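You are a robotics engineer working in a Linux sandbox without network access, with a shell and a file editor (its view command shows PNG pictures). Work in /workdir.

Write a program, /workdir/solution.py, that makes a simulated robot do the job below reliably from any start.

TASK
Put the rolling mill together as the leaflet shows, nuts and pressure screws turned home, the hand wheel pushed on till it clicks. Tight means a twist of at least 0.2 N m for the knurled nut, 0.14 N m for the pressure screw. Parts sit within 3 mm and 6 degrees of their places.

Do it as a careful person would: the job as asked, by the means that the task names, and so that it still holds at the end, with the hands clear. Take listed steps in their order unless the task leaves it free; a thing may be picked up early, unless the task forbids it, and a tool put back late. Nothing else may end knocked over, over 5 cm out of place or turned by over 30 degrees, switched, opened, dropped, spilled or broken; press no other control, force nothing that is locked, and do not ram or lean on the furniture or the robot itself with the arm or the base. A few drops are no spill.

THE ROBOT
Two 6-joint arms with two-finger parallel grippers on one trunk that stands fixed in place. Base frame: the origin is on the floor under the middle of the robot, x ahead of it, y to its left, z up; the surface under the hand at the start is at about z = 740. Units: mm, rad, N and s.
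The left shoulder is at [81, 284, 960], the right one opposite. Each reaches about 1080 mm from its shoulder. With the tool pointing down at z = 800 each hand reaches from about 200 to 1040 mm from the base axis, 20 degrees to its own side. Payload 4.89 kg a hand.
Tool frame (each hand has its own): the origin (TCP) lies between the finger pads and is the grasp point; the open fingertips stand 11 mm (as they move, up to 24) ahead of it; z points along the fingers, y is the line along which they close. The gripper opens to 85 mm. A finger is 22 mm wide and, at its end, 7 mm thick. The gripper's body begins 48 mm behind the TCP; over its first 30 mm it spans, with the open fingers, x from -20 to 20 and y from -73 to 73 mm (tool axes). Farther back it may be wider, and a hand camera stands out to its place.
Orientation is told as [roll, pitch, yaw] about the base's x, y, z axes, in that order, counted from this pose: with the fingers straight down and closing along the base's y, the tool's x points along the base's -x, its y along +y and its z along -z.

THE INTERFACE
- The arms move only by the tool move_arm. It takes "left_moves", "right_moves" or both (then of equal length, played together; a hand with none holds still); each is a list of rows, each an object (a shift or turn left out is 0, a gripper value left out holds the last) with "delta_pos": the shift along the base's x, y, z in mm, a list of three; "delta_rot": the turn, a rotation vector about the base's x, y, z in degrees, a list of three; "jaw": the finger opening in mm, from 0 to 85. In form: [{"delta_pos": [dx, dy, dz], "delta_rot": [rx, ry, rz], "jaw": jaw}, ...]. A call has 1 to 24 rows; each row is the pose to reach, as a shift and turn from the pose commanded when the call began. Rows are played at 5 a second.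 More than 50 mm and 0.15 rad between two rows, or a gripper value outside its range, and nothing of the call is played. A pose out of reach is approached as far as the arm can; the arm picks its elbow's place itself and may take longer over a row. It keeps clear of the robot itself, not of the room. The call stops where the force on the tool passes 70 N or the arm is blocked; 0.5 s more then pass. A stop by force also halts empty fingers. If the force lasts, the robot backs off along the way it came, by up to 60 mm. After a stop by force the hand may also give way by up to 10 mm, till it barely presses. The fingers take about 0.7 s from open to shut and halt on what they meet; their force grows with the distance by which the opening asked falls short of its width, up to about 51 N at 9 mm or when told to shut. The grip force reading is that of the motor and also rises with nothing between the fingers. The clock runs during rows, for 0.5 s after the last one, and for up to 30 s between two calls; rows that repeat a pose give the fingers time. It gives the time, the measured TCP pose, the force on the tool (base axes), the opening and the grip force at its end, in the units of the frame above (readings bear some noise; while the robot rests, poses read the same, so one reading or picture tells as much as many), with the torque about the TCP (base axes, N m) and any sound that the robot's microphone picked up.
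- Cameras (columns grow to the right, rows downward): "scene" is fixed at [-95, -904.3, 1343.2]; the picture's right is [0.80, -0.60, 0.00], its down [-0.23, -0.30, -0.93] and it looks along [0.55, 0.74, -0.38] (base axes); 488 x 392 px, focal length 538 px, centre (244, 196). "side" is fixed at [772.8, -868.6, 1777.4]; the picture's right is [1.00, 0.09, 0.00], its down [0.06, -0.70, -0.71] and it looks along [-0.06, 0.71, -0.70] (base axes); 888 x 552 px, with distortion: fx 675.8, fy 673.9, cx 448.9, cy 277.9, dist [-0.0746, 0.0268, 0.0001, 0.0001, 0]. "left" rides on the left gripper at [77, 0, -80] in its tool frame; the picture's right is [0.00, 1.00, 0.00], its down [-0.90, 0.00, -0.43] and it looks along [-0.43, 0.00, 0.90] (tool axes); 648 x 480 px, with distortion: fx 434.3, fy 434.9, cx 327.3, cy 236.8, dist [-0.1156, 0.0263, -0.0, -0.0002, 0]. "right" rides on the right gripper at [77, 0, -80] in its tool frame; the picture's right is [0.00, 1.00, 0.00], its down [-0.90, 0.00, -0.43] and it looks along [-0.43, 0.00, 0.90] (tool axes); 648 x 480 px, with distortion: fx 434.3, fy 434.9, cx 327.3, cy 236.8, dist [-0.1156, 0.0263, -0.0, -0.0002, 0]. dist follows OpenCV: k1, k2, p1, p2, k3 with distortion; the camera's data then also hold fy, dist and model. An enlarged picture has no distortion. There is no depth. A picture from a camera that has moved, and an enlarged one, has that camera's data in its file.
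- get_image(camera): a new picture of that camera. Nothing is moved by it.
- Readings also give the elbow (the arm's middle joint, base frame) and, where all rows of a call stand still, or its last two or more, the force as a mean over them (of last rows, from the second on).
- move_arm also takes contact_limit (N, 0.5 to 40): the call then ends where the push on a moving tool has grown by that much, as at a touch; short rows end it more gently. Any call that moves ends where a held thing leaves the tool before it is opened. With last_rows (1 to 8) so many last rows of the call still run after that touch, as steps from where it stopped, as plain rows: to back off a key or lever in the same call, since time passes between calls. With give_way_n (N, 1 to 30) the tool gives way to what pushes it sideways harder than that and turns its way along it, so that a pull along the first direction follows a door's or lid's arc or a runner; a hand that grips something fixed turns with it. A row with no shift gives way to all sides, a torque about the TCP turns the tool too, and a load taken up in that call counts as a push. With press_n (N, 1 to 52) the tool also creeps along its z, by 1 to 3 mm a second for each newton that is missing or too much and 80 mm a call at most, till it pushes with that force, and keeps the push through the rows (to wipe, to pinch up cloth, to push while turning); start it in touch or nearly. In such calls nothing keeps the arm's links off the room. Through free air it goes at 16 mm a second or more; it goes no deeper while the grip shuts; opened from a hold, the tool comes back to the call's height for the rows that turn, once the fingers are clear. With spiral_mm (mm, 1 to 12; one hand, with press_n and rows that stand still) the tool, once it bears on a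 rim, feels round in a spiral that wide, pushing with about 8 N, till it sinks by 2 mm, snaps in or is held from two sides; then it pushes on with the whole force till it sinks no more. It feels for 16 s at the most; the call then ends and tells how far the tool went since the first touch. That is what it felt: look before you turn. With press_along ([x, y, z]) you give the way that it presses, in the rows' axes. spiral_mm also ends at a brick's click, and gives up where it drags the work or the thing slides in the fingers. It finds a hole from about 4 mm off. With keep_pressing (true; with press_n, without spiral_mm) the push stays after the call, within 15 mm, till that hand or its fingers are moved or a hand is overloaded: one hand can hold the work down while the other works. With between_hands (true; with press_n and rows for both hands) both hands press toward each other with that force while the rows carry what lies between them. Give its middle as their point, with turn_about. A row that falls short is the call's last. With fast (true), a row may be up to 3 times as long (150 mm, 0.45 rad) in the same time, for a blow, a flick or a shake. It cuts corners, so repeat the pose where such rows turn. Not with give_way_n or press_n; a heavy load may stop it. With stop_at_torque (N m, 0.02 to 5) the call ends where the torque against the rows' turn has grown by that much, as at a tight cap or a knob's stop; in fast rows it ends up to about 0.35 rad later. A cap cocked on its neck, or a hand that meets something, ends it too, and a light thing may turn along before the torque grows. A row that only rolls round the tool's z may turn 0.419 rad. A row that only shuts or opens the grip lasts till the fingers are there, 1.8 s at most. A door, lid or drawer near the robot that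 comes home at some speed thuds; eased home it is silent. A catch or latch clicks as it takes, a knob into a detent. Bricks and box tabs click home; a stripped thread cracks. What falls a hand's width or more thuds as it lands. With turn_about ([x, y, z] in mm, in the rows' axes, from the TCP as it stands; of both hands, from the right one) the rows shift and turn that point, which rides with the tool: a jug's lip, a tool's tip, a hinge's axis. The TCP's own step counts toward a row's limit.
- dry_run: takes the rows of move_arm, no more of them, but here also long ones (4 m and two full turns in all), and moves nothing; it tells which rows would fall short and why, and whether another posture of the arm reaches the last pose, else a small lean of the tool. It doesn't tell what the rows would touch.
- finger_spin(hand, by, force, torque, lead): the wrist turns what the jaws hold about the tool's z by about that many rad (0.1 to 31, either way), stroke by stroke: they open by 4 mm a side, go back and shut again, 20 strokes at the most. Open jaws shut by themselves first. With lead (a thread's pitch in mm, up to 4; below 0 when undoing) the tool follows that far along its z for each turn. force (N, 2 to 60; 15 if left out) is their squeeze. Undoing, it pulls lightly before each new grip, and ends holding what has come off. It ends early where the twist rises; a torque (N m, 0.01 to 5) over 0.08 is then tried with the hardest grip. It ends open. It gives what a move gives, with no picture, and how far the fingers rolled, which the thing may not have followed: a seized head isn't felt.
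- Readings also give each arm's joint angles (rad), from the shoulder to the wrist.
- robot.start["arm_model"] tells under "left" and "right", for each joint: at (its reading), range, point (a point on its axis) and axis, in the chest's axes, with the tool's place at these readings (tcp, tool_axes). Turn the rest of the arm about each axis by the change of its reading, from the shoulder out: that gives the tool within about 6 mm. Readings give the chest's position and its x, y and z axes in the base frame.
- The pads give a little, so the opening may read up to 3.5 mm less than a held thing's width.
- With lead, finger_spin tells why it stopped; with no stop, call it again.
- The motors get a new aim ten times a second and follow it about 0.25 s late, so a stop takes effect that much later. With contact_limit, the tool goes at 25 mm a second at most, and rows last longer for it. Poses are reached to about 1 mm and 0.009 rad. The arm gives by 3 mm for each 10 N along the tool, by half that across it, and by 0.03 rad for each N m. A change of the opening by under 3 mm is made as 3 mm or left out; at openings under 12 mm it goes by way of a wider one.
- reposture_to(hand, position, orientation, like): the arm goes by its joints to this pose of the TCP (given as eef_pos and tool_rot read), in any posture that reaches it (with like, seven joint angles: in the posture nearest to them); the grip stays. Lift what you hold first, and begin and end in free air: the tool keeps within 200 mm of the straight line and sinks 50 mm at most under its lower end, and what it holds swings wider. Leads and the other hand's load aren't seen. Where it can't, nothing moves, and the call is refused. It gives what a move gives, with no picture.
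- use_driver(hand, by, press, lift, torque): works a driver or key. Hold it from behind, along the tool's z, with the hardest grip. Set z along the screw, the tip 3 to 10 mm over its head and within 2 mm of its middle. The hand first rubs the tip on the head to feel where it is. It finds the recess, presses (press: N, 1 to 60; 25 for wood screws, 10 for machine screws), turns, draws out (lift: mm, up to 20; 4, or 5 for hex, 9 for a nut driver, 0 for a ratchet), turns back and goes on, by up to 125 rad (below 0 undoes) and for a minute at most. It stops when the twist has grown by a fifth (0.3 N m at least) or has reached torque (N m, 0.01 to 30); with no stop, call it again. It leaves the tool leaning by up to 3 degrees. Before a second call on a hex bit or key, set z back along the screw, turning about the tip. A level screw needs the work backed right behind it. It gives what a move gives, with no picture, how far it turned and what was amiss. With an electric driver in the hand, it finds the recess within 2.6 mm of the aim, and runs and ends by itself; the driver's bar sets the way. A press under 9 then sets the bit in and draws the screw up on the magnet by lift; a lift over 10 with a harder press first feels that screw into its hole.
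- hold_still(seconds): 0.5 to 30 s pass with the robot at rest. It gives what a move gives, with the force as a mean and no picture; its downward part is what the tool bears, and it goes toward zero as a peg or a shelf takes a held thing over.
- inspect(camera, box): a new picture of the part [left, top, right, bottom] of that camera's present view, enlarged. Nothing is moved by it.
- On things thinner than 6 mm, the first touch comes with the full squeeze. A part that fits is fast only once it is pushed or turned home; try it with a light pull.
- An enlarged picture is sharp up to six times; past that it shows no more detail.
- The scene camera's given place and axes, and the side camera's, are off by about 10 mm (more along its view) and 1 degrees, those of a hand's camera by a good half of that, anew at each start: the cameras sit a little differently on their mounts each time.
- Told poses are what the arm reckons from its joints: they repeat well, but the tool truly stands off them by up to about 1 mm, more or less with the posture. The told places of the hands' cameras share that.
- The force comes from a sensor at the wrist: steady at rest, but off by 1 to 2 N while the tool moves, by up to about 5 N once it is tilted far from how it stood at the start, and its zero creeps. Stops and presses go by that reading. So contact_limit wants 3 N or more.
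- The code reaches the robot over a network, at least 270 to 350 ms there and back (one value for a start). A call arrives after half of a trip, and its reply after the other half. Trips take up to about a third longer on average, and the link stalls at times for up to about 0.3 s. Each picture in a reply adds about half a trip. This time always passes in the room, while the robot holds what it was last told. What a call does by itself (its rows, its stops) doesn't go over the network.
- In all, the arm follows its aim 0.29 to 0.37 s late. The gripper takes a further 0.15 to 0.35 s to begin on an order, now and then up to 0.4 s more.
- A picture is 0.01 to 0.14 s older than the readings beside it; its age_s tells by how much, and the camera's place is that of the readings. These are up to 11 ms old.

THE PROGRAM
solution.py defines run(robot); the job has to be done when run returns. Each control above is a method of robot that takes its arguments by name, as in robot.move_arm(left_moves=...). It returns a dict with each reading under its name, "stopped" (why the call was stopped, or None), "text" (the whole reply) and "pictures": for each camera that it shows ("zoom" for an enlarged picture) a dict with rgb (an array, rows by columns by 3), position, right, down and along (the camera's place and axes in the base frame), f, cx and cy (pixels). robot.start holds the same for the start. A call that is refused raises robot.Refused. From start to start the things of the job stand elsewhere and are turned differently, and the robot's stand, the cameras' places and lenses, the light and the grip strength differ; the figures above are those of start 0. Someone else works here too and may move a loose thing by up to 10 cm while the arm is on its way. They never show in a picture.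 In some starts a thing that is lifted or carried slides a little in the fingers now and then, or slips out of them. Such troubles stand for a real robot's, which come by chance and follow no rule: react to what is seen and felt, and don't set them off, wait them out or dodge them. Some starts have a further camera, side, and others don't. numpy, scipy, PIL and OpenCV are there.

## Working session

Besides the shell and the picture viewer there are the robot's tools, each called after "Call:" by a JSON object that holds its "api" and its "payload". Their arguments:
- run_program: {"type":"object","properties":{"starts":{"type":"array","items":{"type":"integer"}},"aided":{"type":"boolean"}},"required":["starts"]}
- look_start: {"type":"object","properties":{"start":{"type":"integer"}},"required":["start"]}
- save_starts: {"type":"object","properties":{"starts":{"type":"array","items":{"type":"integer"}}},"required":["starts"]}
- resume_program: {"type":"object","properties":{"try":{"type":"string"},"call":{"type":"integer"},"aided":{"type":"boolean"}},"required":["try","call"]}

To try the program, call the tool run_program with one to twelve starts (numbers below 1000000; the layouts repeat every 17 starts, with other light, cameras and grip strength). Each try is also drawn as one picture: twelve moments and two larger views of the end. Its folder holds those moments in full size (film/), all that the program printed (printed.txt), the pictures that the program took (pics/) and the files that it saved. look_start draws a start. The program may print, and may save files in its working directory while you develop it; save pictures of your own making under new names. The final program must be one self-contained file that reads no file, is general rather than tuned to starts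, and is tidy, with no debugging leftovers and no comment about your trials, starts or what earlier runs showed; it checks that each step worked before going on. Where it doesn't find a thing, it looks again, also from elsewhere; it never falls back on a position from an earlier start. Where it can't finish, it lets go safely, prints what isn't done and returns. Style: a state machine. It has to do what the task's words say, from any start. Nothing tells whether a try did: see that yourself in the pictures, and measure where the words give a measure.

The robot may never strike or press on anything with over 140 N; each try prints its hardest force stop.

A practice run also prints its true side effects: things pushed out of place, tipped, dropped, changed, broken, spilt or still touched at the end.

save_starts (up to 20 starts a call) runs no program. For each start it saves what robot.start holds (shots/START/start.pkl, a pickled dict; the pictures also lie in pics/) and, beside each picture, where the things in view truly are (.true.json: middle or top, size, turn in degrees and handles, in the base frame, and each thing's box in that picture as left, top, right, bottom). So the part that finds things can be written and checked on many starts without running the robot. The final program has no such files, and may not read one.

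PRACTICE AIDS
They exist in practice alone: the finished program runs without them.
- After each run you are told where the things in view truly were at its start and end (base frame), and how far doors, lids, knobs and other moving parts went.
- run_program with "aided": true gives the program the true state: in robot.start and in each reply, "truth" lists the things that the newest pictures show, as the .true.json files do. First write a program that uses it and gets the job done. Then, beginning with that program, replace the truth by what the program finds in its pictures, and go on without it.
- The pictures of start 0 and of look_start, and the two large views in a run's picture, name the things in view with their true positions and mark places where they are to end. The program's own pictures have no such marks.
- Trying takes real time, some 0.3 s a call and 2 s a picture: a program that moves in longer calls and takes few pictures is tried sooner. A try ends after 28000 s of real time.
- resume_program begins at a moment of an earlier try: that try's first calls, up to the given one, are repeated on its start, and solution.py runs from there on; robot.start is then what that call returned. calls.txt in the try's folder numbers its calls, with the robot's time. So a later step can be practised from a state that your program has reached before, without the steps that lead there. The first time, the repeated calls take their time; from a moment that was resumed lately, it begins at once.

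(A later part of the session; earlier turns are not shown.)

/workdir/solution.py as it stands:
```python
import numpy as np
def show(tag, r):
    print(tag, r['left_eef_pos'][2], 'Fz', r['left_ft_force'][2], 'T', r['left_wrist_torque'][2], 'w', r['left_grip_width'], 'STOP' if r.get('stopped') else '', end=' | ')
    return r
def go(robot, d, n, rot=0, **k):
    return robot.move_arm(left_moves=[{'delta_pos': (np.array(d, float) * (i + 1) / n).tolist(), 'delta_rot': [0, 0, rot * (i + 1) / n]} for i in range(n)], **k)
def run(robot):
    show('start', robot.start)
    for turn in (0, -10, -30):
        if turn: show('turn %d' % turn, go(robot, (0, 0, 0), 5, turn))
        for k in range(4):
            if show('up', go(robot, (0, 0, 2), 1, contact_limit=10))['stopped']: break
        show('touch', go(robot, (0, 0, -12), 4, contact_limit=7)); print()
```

```bash
cd /workdir && cat src/d_arm.py src/h_crew.py
```

```text
# ---------------------------------------------------------------- the arms

# How far the tool may rest from its aim, in mm and degrees.
PLAY = np.array([0.8, 0.8, 0.8, 0.4, 0.4, 0.4])
# How far the arm gives under a push, in mm for each newton.
GIVE = 0.36


class Trouble(Exception):
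    """A step did not go as it should."""


def rigid(position, x_axis, y_axis, z_axis):
    left, _, right = np.linalg.svd(np.c_[x_axis, y_axis, z_axis])
    result = np.eye(4)
    result[:3, :3], result[:3, 3] = left @ right, position
    return result


def camera_pose(data):
    return rigid(data["position"], data["right"], data["down"], data["along"])


def cross(a, b):
    return np.array([a[1] * b[2] - a[2] * b[1], a[2] * b[0] - a[0] * b[2], a[0] * b[1] - a[1] * b[0]])


class Arm:
    """Kinematics of one arm, in the posture with the elbow up."""

    UPPER, FORE, ASIDE, WRIST, TOOL = 425.0, 392.0, 134.0, 100.0, 242.0
    STRETCH = 812.0
    # Stretches of the row of balls that `bulk` gives.
    MOVING, FROM_ELBOW, FOREARM, WRIST_END = slice(8, -2), slice(24, -2), slice(24, 40), slice(30, -2)

    def __init__(self, side, start):
        model = start["arm_model"][side]
        self.side, self.sign = side, 1 if side == "left" else -1
        self.base = np.add(start["chest position"], model["point"][0])
        self.limits = np.delete(np.array(model["range"], float), 2, 0) + (0.06, -0.06)
        self.limits[4] = 0.5, np.pi - 0.5
        self.parking = pose(330, 400, 1150, pitch=180) if side == "left" else pose(290, -560, 1150, pitch=180, yaw=-30)

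    def joints(self, tool):
        """The joint angles for a pose of the tool, or None where it is out of reach."""
        forward = tool[:3, 2]
        wrist = tool[:3, 3] - self.TOOL * forward - self.base
        radius = np.hypot(wrist[0], wrist[1])
        if radius < 1.3 * self.ASIDE:
            return None
        swing = np.arctan2(wrist[1], wrist[0]) + self.sign * np.arcsin(self.ASIDE / radius)
        out, left = np.array([np.cos(swing), np.sin(swing), 0]), np.array([-np.sin(swing), np.cos(swing), 0])
        link = unit(cross(forward, left))
        far, high = (wrist - self.WRIST * link) @ out, wrist[2] - self.WRIST * link[2]
        span = np.hypot(far, high)
        if not 120 < span < self.STRETCH:
            return None
        elbow = np.arccos((span ** 2 - self.UPPER ** 2 - self.FORE ** 2) / (2 * self.UPPER * self.FORE))
        lift = np.arctan2(far, high) - np.arctan2(self.FORE * np.sin(elbow), self.UPPER + self.FORE * np.cos(elbow))
        angles = np.array([-self.sign * swing, lift, elbow, lift + elbow + np.arctan2(link[2], link @ out),
                           np.arccos(np.clip(-self.sign * forward @ left, -1, 1)),
                           -self.sign * np.arctan2(-tool[:3, 0] @ cross(forward, link), -tool[:3, 0] @ link)])
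        return angles if ((angles > self.limits[:, 0]) & (angles < self.limits[:, 1])).all() else None

    def chain(self, angles):
        """The tool's pose for joint angles, and the links as rods (start, end, radius)."""
        swing, lift, elbow, nod, lean, roll = angles * (-self.sign, 1, 1, 1, 1, -self.sign)
        out, left = np.array([np.cos(swing), np.sin(swing), 0]), np.array([-np.sin(swing), np.cos(swing), 0])
        inward = -self.sign * left
        middle = self.base + self.UPPER * (np.sin(lift) * out + np.cos(lift) * Z)
        end = middle + self.FORE * (np.sin(lift + elbow) * out + np.cos(lift + elbow) * Z)
        link = np.cos(nod - lift - elbow) * out + np.sin(nod - lift - elbow) * Z
        corner = end + self.ASIDE * inward
        wrist = corner + self.WRIST * link
        forward = np.cos(lean) * inward + np.sin(lean) * cross(left, link)
        x_axis = -np.cos(roll) * link - np.sin(roll) * cross(forward, link)
        tool = np.eye(4)
        tool[:3] = np.array([x_axis, cross(forward, x_axis), forward, wrist + self.TOOL * forward]).T
        return tool, [(self.base - 160 * Z, self.base, 75), (self.base + 138 * inward, middle + 138 * inward, 55),
                      (middle + 20 * inward, middle + 150 * inward, 56), (middle + 7 * inward, end + 7 * inward, 42),
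                      (end - 16 * inward, corner, 42), (corner - 20 * link, wrist, 42),
                      (wrist - 20 * forward, wrist + 85 * forward, 42)]

    @functools.lru_cache(8)
    def bulk(self, angles):
        """Centres and radii of balls that fill the links; the last two enclose the gripper."""
        tool, rods = self.chain(np.array(angles))
        shares = np.linspace(0, 1, 8)[:, None]
        centres = [start + shares * (end - start) for start, end, _ in rods] + [apply(tool, [-90 * Z, 0 * Z])]
        return np.vstack(centres), np.r_[np.repeat([radius for *_, radius in rods], len(shares)), 100.0, 100.0]


class Hand(Arm):
    """One arm with its gripper and camera. `aim` is the pose last commanded, `tool` the one last read.

    The tool's readings and the camera's told places differ by a steady `bias`; poses are kept in the camera's terms.
    """

    def __init__(self, robot, side):
        super().__init__(side, robot.start)
        self.robot = robot
        self.bias, self.looks, self.clicked, self.blocked = np.zeros(3), 0, False, []
        self.read(robot.start)
        self.aim = self.tool
        self.mount = TOLD_MOUNT

    def read(self, reply):
        def reading(name):
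            return reply[f"{self.side}_{name}"]

        self.tool = pose(*(self.bias + reading("eef_pos")), *np.degrees(reading("tool_rot"))) @ pose(pitch=180)
        self.angles = np.delete(np.array(reading("joint angles"), float), 2)
        self.opening, self.squeeze = reading("grip_width"), reading("gripper_force")
        self.clicked |= bool(re.search(r"heard:.*(snap|click)", reply["text"]))
        return reply

    def follow(self, poses, jaw=None, **options):
        """Move through the poses. Returns why the move was stopped, or None."""
        for first in range(0, len(poses), 24):
            steps = [difference(self.aim, target) for target in poses[first:first + 24]]
            rows = [{"delta_pos": step[:3].tolist(), "delta_rot": step[3:].tolist()} for step in steps]
            if jaw is not None:
                rows[0]["jaw"] = float(np.clip(jaw, 0, 85))
            stop = self.read(self.robot.move_arm(**{f"{self.side}_moves": rows}, **options))["stopped"]
            if stop and "blocked" in stop:
                self.blocked.append(self.angles)
            if stop or "press_n" in options:
                self.aim = self.tool
                return stop
            self.aim = moved(self.aim, steps[-1])
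        error = difference(self.aim, self.tool)
        short = np.linalg.norm(error[:3]) > 8
        if short and (angles := self.joints(self.aim)) is not None:
            self.blocked.append(angles)
        self.aim = moved(self.aim, error - 0.75 * np.clip(error, -PLAY, PLAY))
        return "the tool fell short of its aim" if short else None

    def glide(self, target, stride=25.0, **options):
        """Move in a straight line."""
        step = difference(self.aim, target)
        count = int(max(np.linalg.norm(step[:3]) / stride, np.linalg.norm(step[3:]) / 6)) + 1
        return self.follow([moved(self.aim, step * (k + 1) / count) for k in range(count)], **options)

    def set_jaw(self, opening):
        self.follow([self.aim], jaw=opening)

    def press(self, way, forces, **options):
        """Push with one force after the other till something has clicked, then ease off."""
        for force in forces:
            self.follow([self.aim] * 8, press_n=force, press_along=way.tolist(), **options)
            if self.clicked:
                break
        self.glide(shifted(self.aim, -GIVE * force * way), 5)

    def spin(self, angle, thread):
        """Turn a part along its thread, stroke by stroke. Returns whether the twist rose to the thread's torque."""
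        reply = self.read(self.robot.finger_spin(hand=self.side, by=angle, force=20, torque=thread.torque,
                                                 lead=float(np.copysign(thread.lead, angle))))
        self.aim = self.tool
        return "rose to the torque" in reply["text"]

    def picture(self, data):
        tool = camera_pose(data) @ inverse(TOLD_MOUNT)
        return Picture(data, tool, self.mount, [(hand_shape(round(max(self.opening, 0)), False), tool)])

    def look(self):
        picture = self.picture(self.robot.get_image(camera=self.side)["pictures"][self.side])
        self.looks += 1
        change = (picture.tool - self.tool)[:3, 3] / self.looks
        self.bias, self.tool, self.aim = self.bias + change, shifted(self.tool, change), shifted(self.aim, change)
        return picture


# ---------------------------------------------------------------- moving about and looking

# Spots, in the frame's coordinates, round which the cameras see all of the bench.
SURVEY = [(-120, 420, 0), (130, 420, 0), (130, 200, 0), (-130, 200, 0),
          (-130, -40, 0), (130, -40, 0), (130, -350, 0), (-120, -350, 0)]
# A part that is seen so near to its seat, in mm, is home.
HOME = 2.2


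class Hold:
    """A part in the fingers, as the hand's camera sees it. `place` is in the tool's frame."""

    SLIDE = (3, 0.5, 3, 1, 5, 2)

    def __init__(self, hand, bench, shape, places):
        """Begin with a part that is gripped but still rests, near one of some places."""
        self.hand, self.bench, self.shape, self.width = hand, bench, shape, hand.opening
        picture = hand.look()
        place, support = max((settle(picture, shape, place, blockers=bench.solids()) for place in places),
                             key=lambda pair: pair[1])
        self.place, self.misfit = inverse(picture.tool) @ places[0], np.eye(4)
        if support > 0.35:
            self.place = inverse(picture.tool) @ place
            self.misfit = inverse(self.place) @ self.fit(picture, self.place)[0]
        note("held", support, difference(places[0], place), difference(self.place, self.place @ self.misfit))

    @property
    def lasts(self):
        return abs(self.hand.opening - self.width) < 4

    def in_view(self, picture):
        """Whether the things round it leave enough of the part to be seen."""
        seen = inverse(picture.mount) @ self.place
        shown, whole = (len(picture.outline(self.shape, seen, blockers)[0]) for blockers in (self.bench.solids(), ()))
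        return shown > 0.4 * whole

    def fit(self, picture, place):
        found, support = settle(picture, self.shape, picture.tool @ place, self.SLIDE, (3, 2, 1.2, 0.7, 0.5),
                                self.bench.solids(), picture.tool)
        return inverse(picture.tool) @ found, support

    def follow(self, picture):
        """Note how the part has slid. Returns how much, in mm or degrees."""
        if not self.in_view(picture):
            return 0.0
        expected = self.place @ self.misfit
        seen, support = self.fit(picture, expected)
        shifts = grid(picture.tool[:3, 0], picture.tool[:3, 2], 14, 1)
        pad = fingertip(self.width) - 8
        swung = [picture.tool @ pose(z=pad, pitch=angle) @ pose(z=-pad) @ expected for angle in range(-24, 25, 6)]
        rough = sorted((best_shift(picture, self.shape, place, shifts, blockers=()) for place in swung),
                       key=lambda pair: -pair[0])
        for _, place in rough[:3]:
            other, other_support = self.fit(picture, inverse(picture.tool) @ place)
            swing = np.linalg.norm(difference(seen, other)[3:])
            if other_support > support + 0.06 + min(0.02 * swing, 0.12):
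                seen, support = other, other_support
        change = difference(expected, seen)
        slide = max(np.linalg.norm(change[:3]), 0.6 * np.linalg.norm(change[3:]))
        note("hold", support, change)
        if support < 0.35 or slide < 0.7:
            return 0.0
        self.place = seen @ inverse(self.misfit)
        return slide


class Crew:
    """Both arms as they move over the bench and keep its map up to date."""

    def __init__(self, hands, bench):
        self.hands, self.bench = hands, bench

    def drive(self, hand, target, jaw=None, load=None):
        """Take a clear way to a pose. Returns whether there was one."""
        cramped = jaw is not None and jaw > hand.opening + 3 and self.bench.room(hand, hand.angles, jaw) < 8
        path = self.bench.route(hand, target, hand.opening if cramped else max(jaw or 0, hand.opening), load)
        if path is None:
            return False
        stop = hand.follow(path, jaw=None if cramped else jaw)
        if stop:
            raise Trouble(f"the {hand.side} arm was stopped on its way: {stop}")
        if cramped:
            hand.set_jaw(jaw)
        return True

    def park(self, hand):
        if np.linalg.norm(difference(hand.tool, hand.parking)) > 10 and not self.drive(hand, hand.parking):
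            raise Trouble(f"the {hand.side} arm has no clear way back")

    def travel(self, hand, target, jaw=None, load=None):
        self.park(self.bench.other(hand))
        if not self.drive(hand, target, jaw, load):
            raise Trouble(f"the {hand.side} arm has no clear way")

    def view(self, hand, point, distance, elevation, bearing_angle, jaw=85, but=()):
        """A picture of a point from about the wished direction, or None."""
        self.park(self.bench.other(hand))
        for tool in itertools.islice(self.bench.viewpoints(hand, point, distance, elevation, bearing_angle, but), 8):
            if self.drive(hand, tool, jaw):
                return hand.look()
        return None

    def nearer_first(self, point):
        return sorted(self.hands, key=lambda hand: np.linalg.norm(point - hand.base - hand.sign * 60 * Y))

    def glance(self, point, distance, elevation=64, bearing_angle=0, but=()):
        """A picture of a point from either hand, or None."""
        for hand in self.nearer_first(point):
            if picture := self.view(hand, point, distance, elevation, bearing_angle, but=but):
                return picture
        return None

    def examine(self, kind, place, hand):
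        """Pictures of a thing, first from where most of it shows, with a given hand if that can be done."""
        centre, shape, solids = apply(place, kind.shape.centre), kind.shape, self.bench.solids()

        def shown(direction):
            eye = apply(pose(*centre, yaw=direction[1]) @ pose(pitch=90 + direction[0]), -250 * Z)
            points = apply(place, shape.points[shape.visible(apply(inverse(place), eye))])
            hidden = [other.hides(apply(inverse(at), points), apply(inverse(at), eye)) for other, at in solids]
            return 1 - np.any(hidden, 0).mean() - abs(direction[1]) / 900

        directions = sorted(itertools.product((56, 44), range(-100, 101, 25)), key=shown, reverse=True)
        while directions:
            best = directions[0]
            directions = [direction for direction in directions if abs(direction[1] - best[1]) > 40]
            picture = (self.view(hand, centre, 230, *best, but=self.bench.things)
                       or self.glance(centre, 260, *best, self.bench.things))
            if picture:
                yield picture

    def scrutinise(self, kinds, spot, hand):
        """Parts of these kinds that lie in any pose near a spot, as views from several sides show them."""
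        pictures = list(itertools.islice(self.examine(kinds[-1], pose(*spot) @ kinds[-1].rests[0], hand), 3))
        for kind in kinds if len(pictures) > 1 else ():
            if thing := find_leaning([self.sighting(picture) for picture in pictures], kind, spot):
                note("leaning", kind.name, spot, thing.score, thing.centre, thing.place[2, :3])
                yield thing

    def place_leaflet(self):
        """The leaflet stands loose behind the frame, where the hands have to keep clear of it."""
        frame, level = self.bench.frame, self.bench.level
        places = [frame.place @ pose(x=190, yaw=yaw) for yaw in np.arange(-21, 22, 1.5)]
        for elevation, bearing_angle in ((56, 0), (44, -30), (44, 30)):
            picture = self.glance(apply(frame.place, (200, 0, 60)), 540, elevation, bearing_angle, self.bench.things)
            seen = picture and find_large(Sighting(picture, level, [frame]), LEAFLET, places, grid(X, Y, 240, 4))
            if seen and seen.score > 0.4:
                note("leaflet", (inverse(frame.place) @ seen.place)[:3, 3], heading(seen.place), seen.score)
                self.bench.leaflet.place = pose(*seen.place[:2, 3], level, yaw=heading(seen.place))
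                return

    def frame_in(self, picture, part):
        """The frame's place as one picture shows it, which is free of the arm's own small errors there."""
        frame = self.bench.frame
        blockers = [*self.bench.solids([frame]), part]
        place, support = settle(picture, FRAME.shape, frame.place, FRAME_PLAY, (2.5, 1.5, 1, 0.7), blockers)
        return place if support > 0.3 else frame.place

    def find_in_seat(self, step, hand):
        """How far short of its seat a part that is not on the map stands, or None where it is not seen there."""
        kind, best = step.kind, (0.0, None)
        spread = np.r_[0.4 + 3 * np.abs(step.way), 1, 1, 8 if step.thread else 1]
        for picture in itertools.islice(self.examine(kind, self.bench.frame.place @ step.seat, hand), 3):
            frame = self.frame_in(picture, (kind.shape, self.bench.frame.place @ step.seat))
            sighting, seat, way = self.sighting(picture), frame @ step.seat, frame[:3, :3] @ step.way
            for back in np.arange(0, step.rim + 1, 4):
                for yaw in (0, 12, 24) if kind is SCREW else (0,):
                    seen = sighting.judge(kind, shifted(seat, -back * way) @ pose(yaw=yaw), spread)
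                    best = max(best, (seen.score, difference(seen.place, seat)[:3] @ way), key=lambda pair: pair[0])
                if best[0] > 0.65 and abs(best[1]) < HOME:
                    break
            note("seat", *best)
            if best[0] > 0.45 and abs(best[1]) < HOME:
                break
        return best[1] if best[0] > 0.36 else None

    def sighting(self, picture):
        top = picture.silhouette(GREEN_TOP, self.bench.frame.place)
        return Sighting(picture, self.bench.level, self.bench.things, ~top)

    def refresh(self, picture, kinds, upright=True):
        """Drop what a picture shows to be gone and add what is new. Returns the spots that stay unexplained."""
        sighting = self.sighting(picture)
        for thing in [thing for thing in self.bench.things if thing.loose]:
            shown, match = sighting.colour_match(thing.kind, thing.place, thing)
            if shown < 0.6:
                continue
            seen = sighting.reconsider(thing, sighting.judge(thing.kind, thing.place, but=thing), kinds, upright)
            if seen.score > seen.kind.sure and (seen.score > thing.score - 0.1 or thing.kind.hollow):
                thing.kind, thing.place, thing.score = seen.kind, seen.place, seen.score
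                sighting.account_for(thing)
            elif seen.score < 0.3 and match < 0.55:
                self.bench.things.remove(thing)
                del sighting.masks[thing]
        found, spots = sighting.discover(kinds, upright)
        self.bench.things += found
        return spots
```

```bash
cd /workdir && cat src/g_plan.py; cat x_lie.py; cat devhook.py; cat build.py
```

```text
# ---------------------------------------------------------------- planning

# The tool's pose and opening for taking a thing, and the angle by which the closing fingers turn it.
Pick = namedtuple("Pick", "cost tool opening skew")
# The tool's pose with the part in its seat, the part's turn and lean there, and how far before that it is let go.
Seating = namedtuple("Seating", "cost tool turn drop")
# A part's place on the table, and the pose from which it is let go to get there.
Goal = namedtuple("Goal", "cost rest release")
# `goal` is None for the seat in the mill.
Plan = namedtuple("Plan", "hand thing grip pick goal")

STAND_OFF = 60.0
# How much the fingers open to leave a part on the table.
LET_GO = 12


def effort(tool, angles):
    """How unhandy a posture is: a tilted tool, a stretched arm, a wrist near the end of its turn."""
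    return (angle_between(tool[:3, 2], -Z) / 12 + 6 * max(0.0, 0.6 - angles[2]) + 0.2 * abs(angles[5])
            + 2 * max(0.0, abs(angles[5]) - 2.5))


@functools.cache
def clears_own_part(kind, grip):
    return hand_shape(round(grip.width + 6)).gap(grip.tool, kind.shape, np.eye(4)) > 1.5


@functools.cache
def takings(kind, grip):
    """The resting faces from which a grip can take a part, on a bare table."""
    if not clears_own_part(kind, grip):
        return set()
    corners = hand_shape(round(grip.width)).corners
    return {index for index, rest in enumerate(kind.rests) for tool in (rest @ twin @ grip.tool for twin in kind.twins)
            if tool[2, 2] < -0.45 and apply(tool, corners)[:, 2].min() > 2}


def tipped_poses(kind, lying, axis):
    """A lying part as it is tipped about an axis, for as long as it would fall back: (angle, pose) pairs."""
    corners, weight = kind.shape.corners, kind.shape.core.mean(0)
    yield 0, lying
    for angle in range(5, 60, 5):
        tipped = twist(np.r_[0, 0, 0, angle * axis]) @ lying
        pivot = corners[np.argmin(apply(tipped, corners)[:, 2])]
        if np.cross(axis, apply(tipped, weight) - apply(tipped, pivot))[2] < 2:
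            return
        yield angle, shifted(tipped, apply(lying, pivot) * (1, 1, 0) - apply(tipped, pivot))


@functools.cache
def leavings(kind, grip):
    """The goal for each resting face on which a grip can leave a part, on a bare table.

    Where the hand would meet the table first, the part is let fall or tip over a little.
    """
    corners = np.vstack([hand_shape(round(grip.width + more)).corners for more in (0, LET_GO)])
    goals = {}
    for (index, rest), twin in itertools.product(enumerate(kind.rests), kind.twins):
        forward = (rest @ twin @ grip.tool)[:3, 2]
        for angle, tipped in tipped_poses(kind, rest @ twin, unit(np.cross(Z, forward))) if forward[2] < 0.3 else ():
            tool = tipped @ grip.tool
            fall = max(0.0, 4.5 - apply(tool, corners)[:, 2].min())
            cost = angle / 5 + fall / 2 + angle_between(tool[:3, 2], -Z) / 12
            if tool[2, 2] < -0.55 and fall < 8 and (index not in goals or cost < goals[index].cost):
                goals[index] = Goal(cost, rest @ twin, raised(tipped, fall))
    return goals


class Planner:
    """Chooses the arm and the grip for a step, with a stop on the table where no single grip will do.

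    whim: how much chance weighs in the choice, so that a step that went wrong is tried in another way.
    """

    def __init__(self, bench, step, whim=0.0):
        self.bench, self.step, self.whim = bench, step, whim
        self.way = bench.frame.place[:3, :3] @ step.way
        self.seatings, self.dead_ends = {}, set()

    def handiest(self, hand, options, appraise):
        """The cheapest of (tool, detail) options, as (cost, tool, detail, result), or None.

        appraise(tool, detail) gives a further cost and a result, or None where the option won't do.
        """
        reachable = [(effort(tool, angles) + self.whim * self.bench.random.random(), tool, detail)
                     for tool, detail in options if tool[2, 2] < -0.3 and (angles := hand.joints(tool)) is not None]
        best = None
        for cost, tool, detail in sorted(reachable, key=lambda option: option[0]):
            if best is not None and cost >= best[0] - 0.2:
                break
            found = appraise(tool, detail)
            if found is not None and (best is None or cost + found[0] < best[0]):
                best = cost + found[0], tool, detail, found[1]
        return best

    def room(self, hand, tools, opening, margin, but=()):
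        """The least gap round the gripper over some poses; None if that is too small or the arm can't take them."""
        least = FAR
        for tool in tools:
            angles = hand.joints(tool)
            if angles is None or self.bench.arm_room(hand, angles) < 3 * margin:
                return None
            least = min(least, self.bench.room_round(hand_shape(round(opening)), tool, but),
                        self.bench.room_from_other_arm(hand, angles, parked=True) - 20)
            if least < margin:
                return None
        return least

    def pick(self, hand, thing, grip, skew=0, margin=3.0, twins=None):
        """The best way to take a thing with a grip, or None."""
        shape, slant = thing.kind.shape, np.radians(abs(skew))
        opening = min(85, round(grip.width / np.cos(slant) + 36 * np.tan(slant) + 8 + 2 * margin))
        turned = thing.turned(skew)

        def appraise(tool, _):
            if self.bench.height(hand_shape(round(grip.width)), tool) < 0.65 * margin:
                return None
            if skew and hand_shape(opening).gap(tool, shape, thing.place) < 2:
                return None
            ways = [tool, tool @ pose(z=-STAND_OFF), tool @ pose(z=-20), raised(tool, 40)]
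            room = self.room(hand, ways, opening, margin, [thing])
            return None if room is None else (0.3 * max(0.0, 8 - room), None)

        if not clears_own_part(thing.kind, grip) or skew and self.bench.room_round(shape, turned, [thing]) < 2:
            return None
        twins = twins or grip.twins or thing.kind.twins
        best = self.handiest(hand, [(turned @ twin @ grip.tool, None) for twin in twins], appraise)
        return best and Pick(best[0], best[1], opening, skew)

    def push(self, thing):
        """The hand and the pick with which the fingertips can best push a thing into its seat, or None."""
        options = [(hand, pick) for hand in self.bench.hands for push in thing.kind.pushes
                   if (pick := self.pick(hand, thing, push, margin=1.0))]
        return min(options, key=lambda option: option[1].cost, default=None)

    def seating(self, hand, held, width, margin=1.8):
        """The best way to bring a part, held at a place in the tool's frame, to its seat, or None."""
        step, seat = self.step, self.bench.frame.place @ self.step.seat

        def appraise(tool, _):
            backs = np.linspace(step.slack, step.entry + 10, int(step.entry / 20) + 2)
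            ways = [shifted(tool, -back * self.way) for back in backs] + [step.leaving(tool)]
            room = self.room(hand, ways, width + 8, margin)
            if room is None:
                return None
            drop = step.slack
            while drop > 0 and self.room(hand, [shifted(tool, (1 - drop) * self.way)], width + 8, margin):
                drop -= 1
            return 0.3 * max(0.0, 8 - room) + 0.1 * drop, drop

        side = inverse(seat)[:3, :3] @ unit(np.cross(Z, hand.base - seat[:3, 3]))
        for lean in (0, 1, 2, 3, 4) if step.thread else (0,):
            tipped = pose(z=step.rim) @ twist(np.r_[0, 0, 0, lean * side]) @ pose(z=-step.rim)
            options = [(seat @ tipped @ twin @ inverse(held), tipped @ twin) for twin in step.kind.twins]
            best = self.handiest(hand, options, appraise)
            if best:
                return Seating(best[0] + 3 * lean, *best[1:])
        return None

    def seating_for(self, hand, grip):
        """The seating for a grip. A threaded part may be set in with any grip, and gripped anew to be turned."""
        if (hand, grip) not in self.seatings:
            fit = (grip.firm or self.step.thread) and clears_own_part(self.step.kind, grip)
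            self.seatings[hand, grip] = self.seating(hand, inverse(grip.tool), grip.width) if fit else None
        return self.seatings[hand, grip]

    def direct(self, things, **leeway):
        """The cheapest plan that takes one of the things straight to its seat, or None."""
        best, least = None, np.inf
        for grip, hand, thing in itertools.product(self.step.kind.grips, self.bench.hands, things):
            if grip.cost >= least - 0.5:
                break
            seating = self.seating_for(hand, grip)
            pick = seating and grip.cost + seating.cost < least - 0.3 and self.pick(hand, thing, grip, **leeway)
            if pick and grip.cost + seating.cost + pick.cost < least:
                best, least = Plan(hand, thing, grip, pick, None), grip.cost + seating.cost + pick.cost
        return best

    def stages(self):
        """The stops on the table that lead to a grip which fits the part: (grip, goal) pairs, last stop first."""
        kind, stages = self.step.kind, []
        faces, known = set(), set()
        for grip in kind.grips:
            if takings(kind, grip) - faces and any(self.seating_for(hand, grip) for hand in self.bench.hands):
                faces |= takings(kind, grip)
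        while faces:
            known |= faces
            stage = [(grip, goal) for grip in kind.grips
                     for index, goal in leavings(kind, grip).items() if index in faces]
            stages.append(sorted(stage, key=lambda pair: pair[0].cost + pair[1].cost))
            faces = {index for grip, _ in stage for index in takings(kind, grip)} - known
        return stages

    def free_spots(self, hand, thing):
        """Bare spots on the table, the best for a hand to work at first."""
        radius = thing.kind.shape.radius + 22
        clearing = Shape([cylinder(radius, 1, 60, count=10)], spacing=10)
        spots = apply(self.bench.frame.place, [(x, y, 0) for x in np.linspace(radius - 235, 160, 9)
                                               for y in range(-480, 421, 30)])
        shared = np.array([560, hand.sign * 90, self.bench.level])
        for spot in sorted(spots, key=lambda spot: np.linalg.norm(spot - shared)):
            place = pose(*spot)
            if (self.bench.room_round(clearing, place) > 0
                    and FRAME.shape.gap(self.bench.frame.place, clearing, place) > 15):
                yield spot

    def set_down(self, hand, thing, grip, goal, stage=None):
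        """A goal moved to where a hand can leave a thing so, and whence it can go on to the stage after; or None."""
        others = [other for other in self.bench.things if other is not thing]

        def appraise(_, spot):
            there = Thing(thing.kind, spot @ goal.rest)
            with self.bench.supposing(others):
                if not self.pick(hand, Thing(thing.kind, spot @ goal.release), grip, twins=[pose()]):
                    return None
            with self.bench.supposing([*others, there]):
                fine = stage is None or (self.advance([there], stage - 1) if stage else self.direct([there]))
            return (0, None) if fine else None

        for point in itertools.islice(self.free_spots(hand, thing), 0, 30, 3):
            spots = [pose(*point, yaw=yaw) for yaw in range(0, 360, 15)]
            best = self.handiest(hand, [(spot @ goal.release @ grip.tool, spot) for spot in spots], appraise)
            if best:
                return Goal(best[0], best[2] @ goal.rest, best[2] @ goal.release)
        return None

    def advance(self, things, stage, **leeway):
        """A plan that takes one of the things to a stop of the given stage, or None."""
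        for (grip, goal), hand, thing in itertools.product(self.stages[stage], self.bench.hands, things):
            if (hand, grip, stage) not in self.dead_ends and (pick := self.pick(hand, thing, grip, **leeway)):
                if placed := self.set_down(hand, thing, grip, goal, stage):
                    return Plan(hand, thing, grip, pick, placed)
                self.dead_ends.add((hand, grip, stage))
        return None

    def relay(self, things, **leeway):
        """A plan that brings one of the things nearer to a pose from which it can be fitted, or None."""
        return next(filter(None, (self.advance(things, stage, **leeway) for stage in range(len(self.stages)))), None)

    def put_aside(self, hand, thing, grip):
        """Any free place on the table for a thing that a hand holds, or None. What comes in a holder stays there."""
        if thing.kind.stand is not None:
            return None
        goals = sorted(leavings(thing.kind, grip).values(), key=lambda goal: goal.cost)
        return next(filter(None, (self.set_down(hand, thing, grip, goal) for goal in goals)), None)

    def make_room(self, things):
        """A plan that takes a loose neighbour away from one of the things, or None."""
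        for thing, other in itertools.product(things, self.bench.things):
            gap = thing.kind.shape.gap(thing.place, other.kind.shape, other.place)
            if other.loose and other not in things and gap < FAR:
                for grip, hand in itertools.product(other.kind.grips, self.bench.hands):
                    pick = self.pick(hand, other, grip)
                    goal = self.put_aside(hand, other, grip) if pick else None
                    if goal is not None:
                        return Plan(hand, other, grip, pick, goal)
        return None

    def plans(self, things):
        """Plans, or None in their place, from the roomiest to the tightest."""
        yield self.direct(things)
        yield self.relay(things)
        for skew in (15, -15, 28, -28, 40, -40):
            yield self.relay(things, skew=skew)
        yield self.make_room(things)
        yield self.direct(things, margin=1.0)
        yield self.relay(things, margin=1.0)

    def plan(self, things):
        return next(filter(None, self.plans(things)), None)

    def turning(self):
        """The hand, the grip and the seating with which a threaded part can best be turned, or None."""
        options = [(hand, grip, seating) for hand in self.bench.hands for grip in self.step.kind.grips
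                   if grip.firm and (seating := self.seating_for(hand, grip))]
        return min(options, key=lambda option: option[2].cost, default=None)
# practice only: let each screw fall on a free spot, so that it has to be fitted from lying
STOP_AT = 16
_rng = np.random.default_rng(int(_time.time()))
_dropped = {}
_true_carry = Job.carry
def _carry(self):
    if self.step in _dropped or self.step.kind is not SCREW: return _true_carry(self)
    spots = list(itertools.islice(self.planner.free_spots(self.hand, Thing(GUARD, pose())), 40))
    spot = spots[_rng.integers(len(spots))]
    self._others = self.at_hand(); _dropped[self.step] = 1
    for k in range(30):
        tool = pose(*(spot + 85 * Z), yaw=_rng.uniform(-90, 90)) @ pose(pitch=180 + _rng.uniform(-25, 25))
        if self.hand.joints(tool) is not None and self.crew.drive(self.hand, tool, load=self.hold): break
    self.hand.set_jaw(self.hold.width + 12); self.hand.follow([self.hand.aim] * 3, jaw=0)
    raise Trouble('dropped')
_at_hand = Job.at_hand
Job.at_hand = lambda self: [t for t in _at_hand(self) if self.step not in _dropped or t not in self._others]
_carry.__name__ = 'carry'; Job.carry = _carry


# ---- development only
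import pickle as _pk, time as _time, builtins as _b, base64 as _b64, zlib as _zl, traceback as _tb
np.set_printoptions(precision=2, suppress=True, linewidth=200)
_count = itertools.count()
_calls = [0]; _clock = [0.0]
RESUME = None; STOP_AT = 99; EXTRA = None; STEPS = None; HOOK = None
def note(*a, **k):
    with open('log.txt', 'a') as f: _b.print(*[round(float(x), 2) if isinstance(x, (float, np.floating)) else x for x in a], file=f)
def print(*a):
    note('!!', *a); _b.print(*[str(x)[:110] for x in a])
_picture = Hand.picture
def _saving(self, data):
    n = next(_count)
    d = dict(data, rgb=cv2.imencode('.png', np.asarray(data['rgb']))[1], side=self.side, told=TOLD_MOUNT, mount=self.mount, opening=self.opening,
             state=_dump(_job[0]) if _job and _job[0].bench else None)
    _pk.dump(d, open(f'p{n:03d}.pkl', 'wb'))
    note(f'  [p{n:03d} {self.side}]')
    return _picture(self, data)
Hand.picture = _saving
_job = []
class _Robot:
    def __init__(self, robot): self._r = robot; self.start = robot.start; self.Refused = robot.Refused
    def __getattr__(self, name):
        def call(**k):
            _calls[0] += 1
            try: r = getattr(self._r, name)(**k)
            except self.Refused as e: note(f'  #{_calls[0]} {name} REFUSED {e}'); raise
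            if name not in ('get_image', 'inspect', 'dry_run'):
                side = k.get('hand') or ('left' if 'left_moves' in k else 'right'); rows = k.get(side + '_moves', ())
                o = ' '.join(f'{a[:7]}={np.round(b, 2)}' for a, b in k.items() if 'moves' not in a and a != 'hand')
                jaw = [round(x['jaw']) for x in rows if 'jaw' in x]; _clock[0] = r.get('clock', 0)
                snd = [l for l in r['text'].splitlines() if any(w in l.lower() for w in ('sound', 'heard', 'click', 'thud', 'crack', 'leant', 'hardest'))]
                note(f"  #{_calls[0]} t={_clock[0]:.0f} {name[:4]} {side[0]}{len(rows)} {jaw or ''}{o} -> {np.array(r[side+'_eef_pos'])} F{np.array(r[side+'_ft_force'])} w{r[side+'_grip_width']} g{r[side+'_gripper_force']}",
                      ('STOP ' + r['stopped'][:90]) if r['stopped'] else '', *snd)
                if name != 'move_arm' or 'spiral_mm' in k: note('     TEXT', ' | '.join(l for l in r['text'].splitlines() if not l.startswith(('left', 'right', 'chest', 'clock'))), 'torque', r[side + '_wrist_torque'])
            return r
        return call
_KINDS = {k.name: k for k in [FRAME, LEAFLET, *HOLDERS, *PARTS]}
def _dump(job):
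    th = job.bench.things; L = _LEAF[0]
    return dict(things=[(t.kind.name, t.place, t.loose, t.score) for t in th], done=[(L.index(s), th.index(t)) for s, t in job.done.items() if t in th], calls=_calls[0],
                held=job.hold and job.plan and (job.plan.thing.kind.name, job.hold.place), step=L.index(job.step) if job.step in L else None,
                mounts=[((h.bias, h.looks), h.mount, h.aim) for h in job.hands], start=_START[0])
_START = [None]; _LEAF = [None]
_advance = Job.advance
def _logged(self, state):
    if state.__name__ == 'next_step':
        _pk.dump(_dump(self), open(f'state{len(self.done):02d}_{_calls[0]}.pkl', 'wb'))
        if len(self.done) >= STOP_AT: return None
    else: note(f'== {state.__name__} step {len(self.done)} {self.name if self.step else ""} cpu {_time.process_time():.0f}')
    if HOOK: HOOK(self, state)
    new = _advance(self, state)
    if new and new.__name__ == 'approach':
        p = self.plan; note('plan', p.hand.side, p.thing.kind.name, p.thing.centre, 'tilt', angle_between(p.pick.tool[:3, 2], -Z), 'skew', p.pick.skew, 'w', p.grip.width, 'goal', p.goal and p.goal.rest[:3, 3])
    return new
Job.advance = _logged
_real_run = run
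_init = Job.__init__
def _init2(self, robot):
    _init(self, robot); _job.append(self); _LEAF[0] = self.steps
    if STEPS: self.steps = [self.steps[i] for i in STEPS] + [s for i, s in enumerate(self.steps) if i not in STEPS]
Job.__init__ = _init2
def run(robot):
    try: _dev_run(_Robot(robot))
    except Exception: note(_tb.format_exc()); raise
def _dev_run(robot):
    if RESUME is None:
        s = robot.start; _START[0] = {'arm_model': s['arm_model'], 'chest position': s['chest position']}
        return _real_run(robot)
    d = _pk.loads(_zl.decompress(_b64.b64decode(RESUME))); _START[0] = d['start']; _calls[0] = d['calls']
    now = robot._r.hold_still(seconds=0.5); _calls[0] += 1
    robot.start = {**now, **d['start']}
    job = Job(robot)
    for h, (told, mount, aim) in zip(job.hands, d['mounts']): (h.bias, h.looks), h.mount, h.aim = told, mount, aim; h.read(now); h.aim = h.tool if aim is None else aim
    things = [Thing(_KINDS[n], p, l, s) for n, p, l, s in d['things']]
    job.bench = Bench(things[0].place, job.hands); job.bench.frame, job.bench.leaflet = things[:2]; job.bench.things = things
    job.crew = Crew(job.hands, job.bench); job.done = {_LEAF[0][s]: things[i] for s, i in d['done']}
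    if EXTRA: return EXTRA(job)
    job.run(job.next_step)
import glob,sys,pickle,base64,zlib,re
s=''.join(open(f).read() for f in sorted(glob.glob('/workdir/src/*.py')))
if 'final' in sys.argv: s=re.sub(r'(?m)^ *note\(.*\n','',s)
else: s+=open('/workdir/devhook.py').read()
for a in sys.argv[1:]:
    if a.endswith('.py'): s+='\n'+open(a).read()
    elif a.endswith('.pkl'):
        s+='\nRESUME = '+repr(base64.b64encode(zlib.compress(open(a,'rb').read())).decode())+'\n'; print('resume at call',pickle.load(open(a,'rb'))['calls'])
    elif '=' in a: s+='\n'+a+'\n'
open('/workdir/solution.py','w').write(s)
compile(s,'solution.py','exec'); print(len(s.splitlines()),'lines')
```

```bash
cd /workdir && cp final_v9.py solution.py; ls runs | tail -12; grep -n "!!\|== " runs/057_start420/log.txt | sed -n 1,140p | cut -c1-120
```

```text
053_start418
053_start419
053_start420
053_start421
053_start422
053_start423
053_start424
054_start420
056_start420
057_start420
058_start420
059_start420
1:== choose step 14 pressure screw cpu 2
3:== approach step 14 pressure screw cpu 2
8:== grasp step 14 pressure screw cpu 2
14:== carry step 14 pressure screw cpu 2
18:!! Setback: dropped
19:== recover step 14 pressure screw cpu 3
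21:== search step 14 pressure screw cpu 3
27:== second_look step 14 pressure screw cpu 6
28:== choose step 14 pressure screw cpu 6
30:== approach step 14 pressure screw cpu 7
34:== grasp step 14 pressure screw cpu 7
40:== carry step 14 pressure screw cpu 7
42:== align step 14 pressure screw cpu 10
58:== insert step 14 pressure screw cpu 10
61:== tug step 14 pressure screw cpu 10
63:!! Setback: the pressure screw has not caught its thread
64:== recover step 14 pressure screw cpu 10
65:== withdraw step 14 pressure screw cpu 10
67:== carry step 14 pressure screw cpu 10
69:== align step 14 pressure screw cpu 11
86:== insert step 14 pressure screw cpu 11
94:== tug step 14 pressure screw cpu 11
96:!! Setback: the pressure screw has not caught its thread
97:== recover step 14 pressure screw cpu 11
98:== withdraw step 14 pressure screw cpu 11
100:== carry step 14 pressure screw cpu 11
102:== align step 14 pressure screw cpu 12
119:== insert step 14 pressure screw cpu 12
127:== tug step 14 pressure screw cpu 12
129:!! Setback: the pressure screw has not caught its thread
130:== recover step 14 pressure screw cpu 12
131:== withdraw step 14 pressure screw cpu 12
133:== put_back step 14 pressure screw cpu 12
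134:== put_down step 14 pressure screw cpu 12
142:== choose step 14 pressure screw cpu 14
144:== approach step 14 pressure screw cpu 14
148:== grasp step 14 pressure screw cpu 14
154:== carry step 14 pressure screw cpu 14
157:== align step 14 pressure screw cpu 17
177:== insert step 14 pressure screw cpu 18
180:== tug step 14 pressure screw cpu 18
182:!! Setback: the pressure screw has not caught its thread
183:== recover step 14 pressure screw cpu 18
184:== withdraw step 14 pressure screw cpu 18
186:== carry step 14 pressure screw cpu 18
188:== align step 14 pressure screw cpu 19
191:== withdraw step 14 pressure screw cpu 19
193:== carry step 14 pressure screw cpu 19
195:== align step 14 pressure screw cpu 21
203:== insert step 14 pressure screw cpu 21
211:== tug step 14 pressure screw cpu 21
213:!! Setback: the pressure screw has not caught its thread
214:== recover step 14 pressure screw cpu 21
215:== withdraw step 14 pressure screw cpu 21
217:== put_back step 14 pressure screw cpu 21
218:== put_down step 14 pressure screw cpu 21
227:== choose step 14 pressure screw cpu 22
229:== approach step 14 pressure screw cpu 23
233:== grasp step 14 pressure screw cpu 23
239:== carry step 14 pressure screw cpu 23
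242:== align step 14 pressure screw cpu 26
258:== insert step 14 pressure screw cpu 27
261:== tug step 14 pressure screw cpu 27
263:!! Setback: the pressure screw has not caught its thread
264:== recover step 14 pressure screw cpu 27
265:== withdraw step 14 pressure screw cpu 27
267:== carry step 14 pressure screw cpu 27
269:== align step 14 pressure screw cpu 27
285:== insert step 14 pressure screw cpu 28
288:== tug step 14 pressure screw cpu 28
290:!! Setback: the pressure screw has not caught its thread
291:== recover step 14 pressure screw cpu 28
292:== withdraw step 14 pressure screw cpu 28
294:== carry step 14 pressure screw cpu 28
296:== align step 14 pressure screw cpu 31
308:== insert step 14 pressure screw cpu 32
311:== tug step 14 pressure screw cpu 32
313:!! Setback: the pressure screw has not caught its thread
314:== recover step 14 pressure screw cpu 32
315:== withdraw step 14 pressure screw cpu 32
317:== put_back step 14 pressure screw cpu 32
318:== put_down step 14 pressure screw cpu 32
326:== choose step 14 pressure screw cpu 33
328:== approach step 14 pressure screw cpu 34
332:== grasp step 14 pressure screw cpu 34
338:== carry step 14 pressure screw cpu 34
340:== align step 14 pressure screw cpu 37
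356:== insert step 14 pressure screw cpu 37
364:== tug step 14 pressure screw cpu 37
367:== release step 14 pressure screw cpu 37
370:== verify step 14 pressure screw cpu 37
380:== regrip step 14 pressure screw cpu 39
386:== screw_home step 14 pressure screw cpu 39
394:== release step 14 pressure screw cpu 39
397:== verify step 14 pressure screw cpu 39
401:== choose step 15 pressure screw cpu 39
403:== approach step 15 pressure screw cpu 39
408:== grasp step 15 pressure screw cpu 40
414:== carry step 15 pressure screw cpu 40
418:!! Setback: dropped
419:== recover step 15 pressure screw cpu 40
420:== search step 15 pressure screw cpu 40
426:== second_look step 15 pressure screw cpu 43
433:== choose step 15 pressure screw cpu 51
435:== approach step 15 pressure screw cpu 53
439:== grasp step 15 pressure screw cpu 53
445:== put_down step 15 pressure screw cpu 53
454:== choose step 15 pressure screw cpu 54
456:== approach step 15 pressure screw cpu 55
461:== grasp step 15 pressure screw cpu 55
467:== carry step 15 pressure screw cpu 55
469:== align step 15 pressure screw cpu 58
472:== withdraw step 15 pressure screw cpu 58
474:== carry step 15 pressure screw cpu 58
476:== align step 15 pressure screw cpu 59
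492:== insert step 15 pressure screw cpu 59
495:== tug step 15 pressure screw cpu 59
497:!! Setback: the pressure screw has not caught its thread
498:== recover step 15 pressure screw cpu 59
499:== withdraw step 15 pressure screw cpu 59
501:== carry step 15 pressure screw cpu 59
503:== align step 15 pressure screw cpu 60
506:== withdraw step 15 pressure screw cpu 60
508:== put_back step 15 pressure screw cpu 60
509:== put_down step 15 pressure screw cpu 60
515:!! Setback: the pressure screw did not reach the table
516:== recover step 15 pressure screw cpu 63
517:== put_back step 15 pressure screw cpu 63
518:== put_down step 15 pressure screw cpu 63
524:!! Setback: the pressure screw did not reach the table
525:== recover step 15 pressure screw cpu 63
526:== put_back step 15 pressure screw cpu 63
527:== put_down step 15 pressure screw cpu 63
533:!! Setback: the pressure screw did not reach the table
534:== recover step 15 pressure screw cpu 63
535:== put_back step 15 pressure screw cpu 63
536:== put_down step 15 pressure screw cpu 63
542:!! Setback: the pressure screw did not reach the table
543:== recover step 15 pressure screw cpu 63
544:== put_back step 15 pressure screw cpu 63
```

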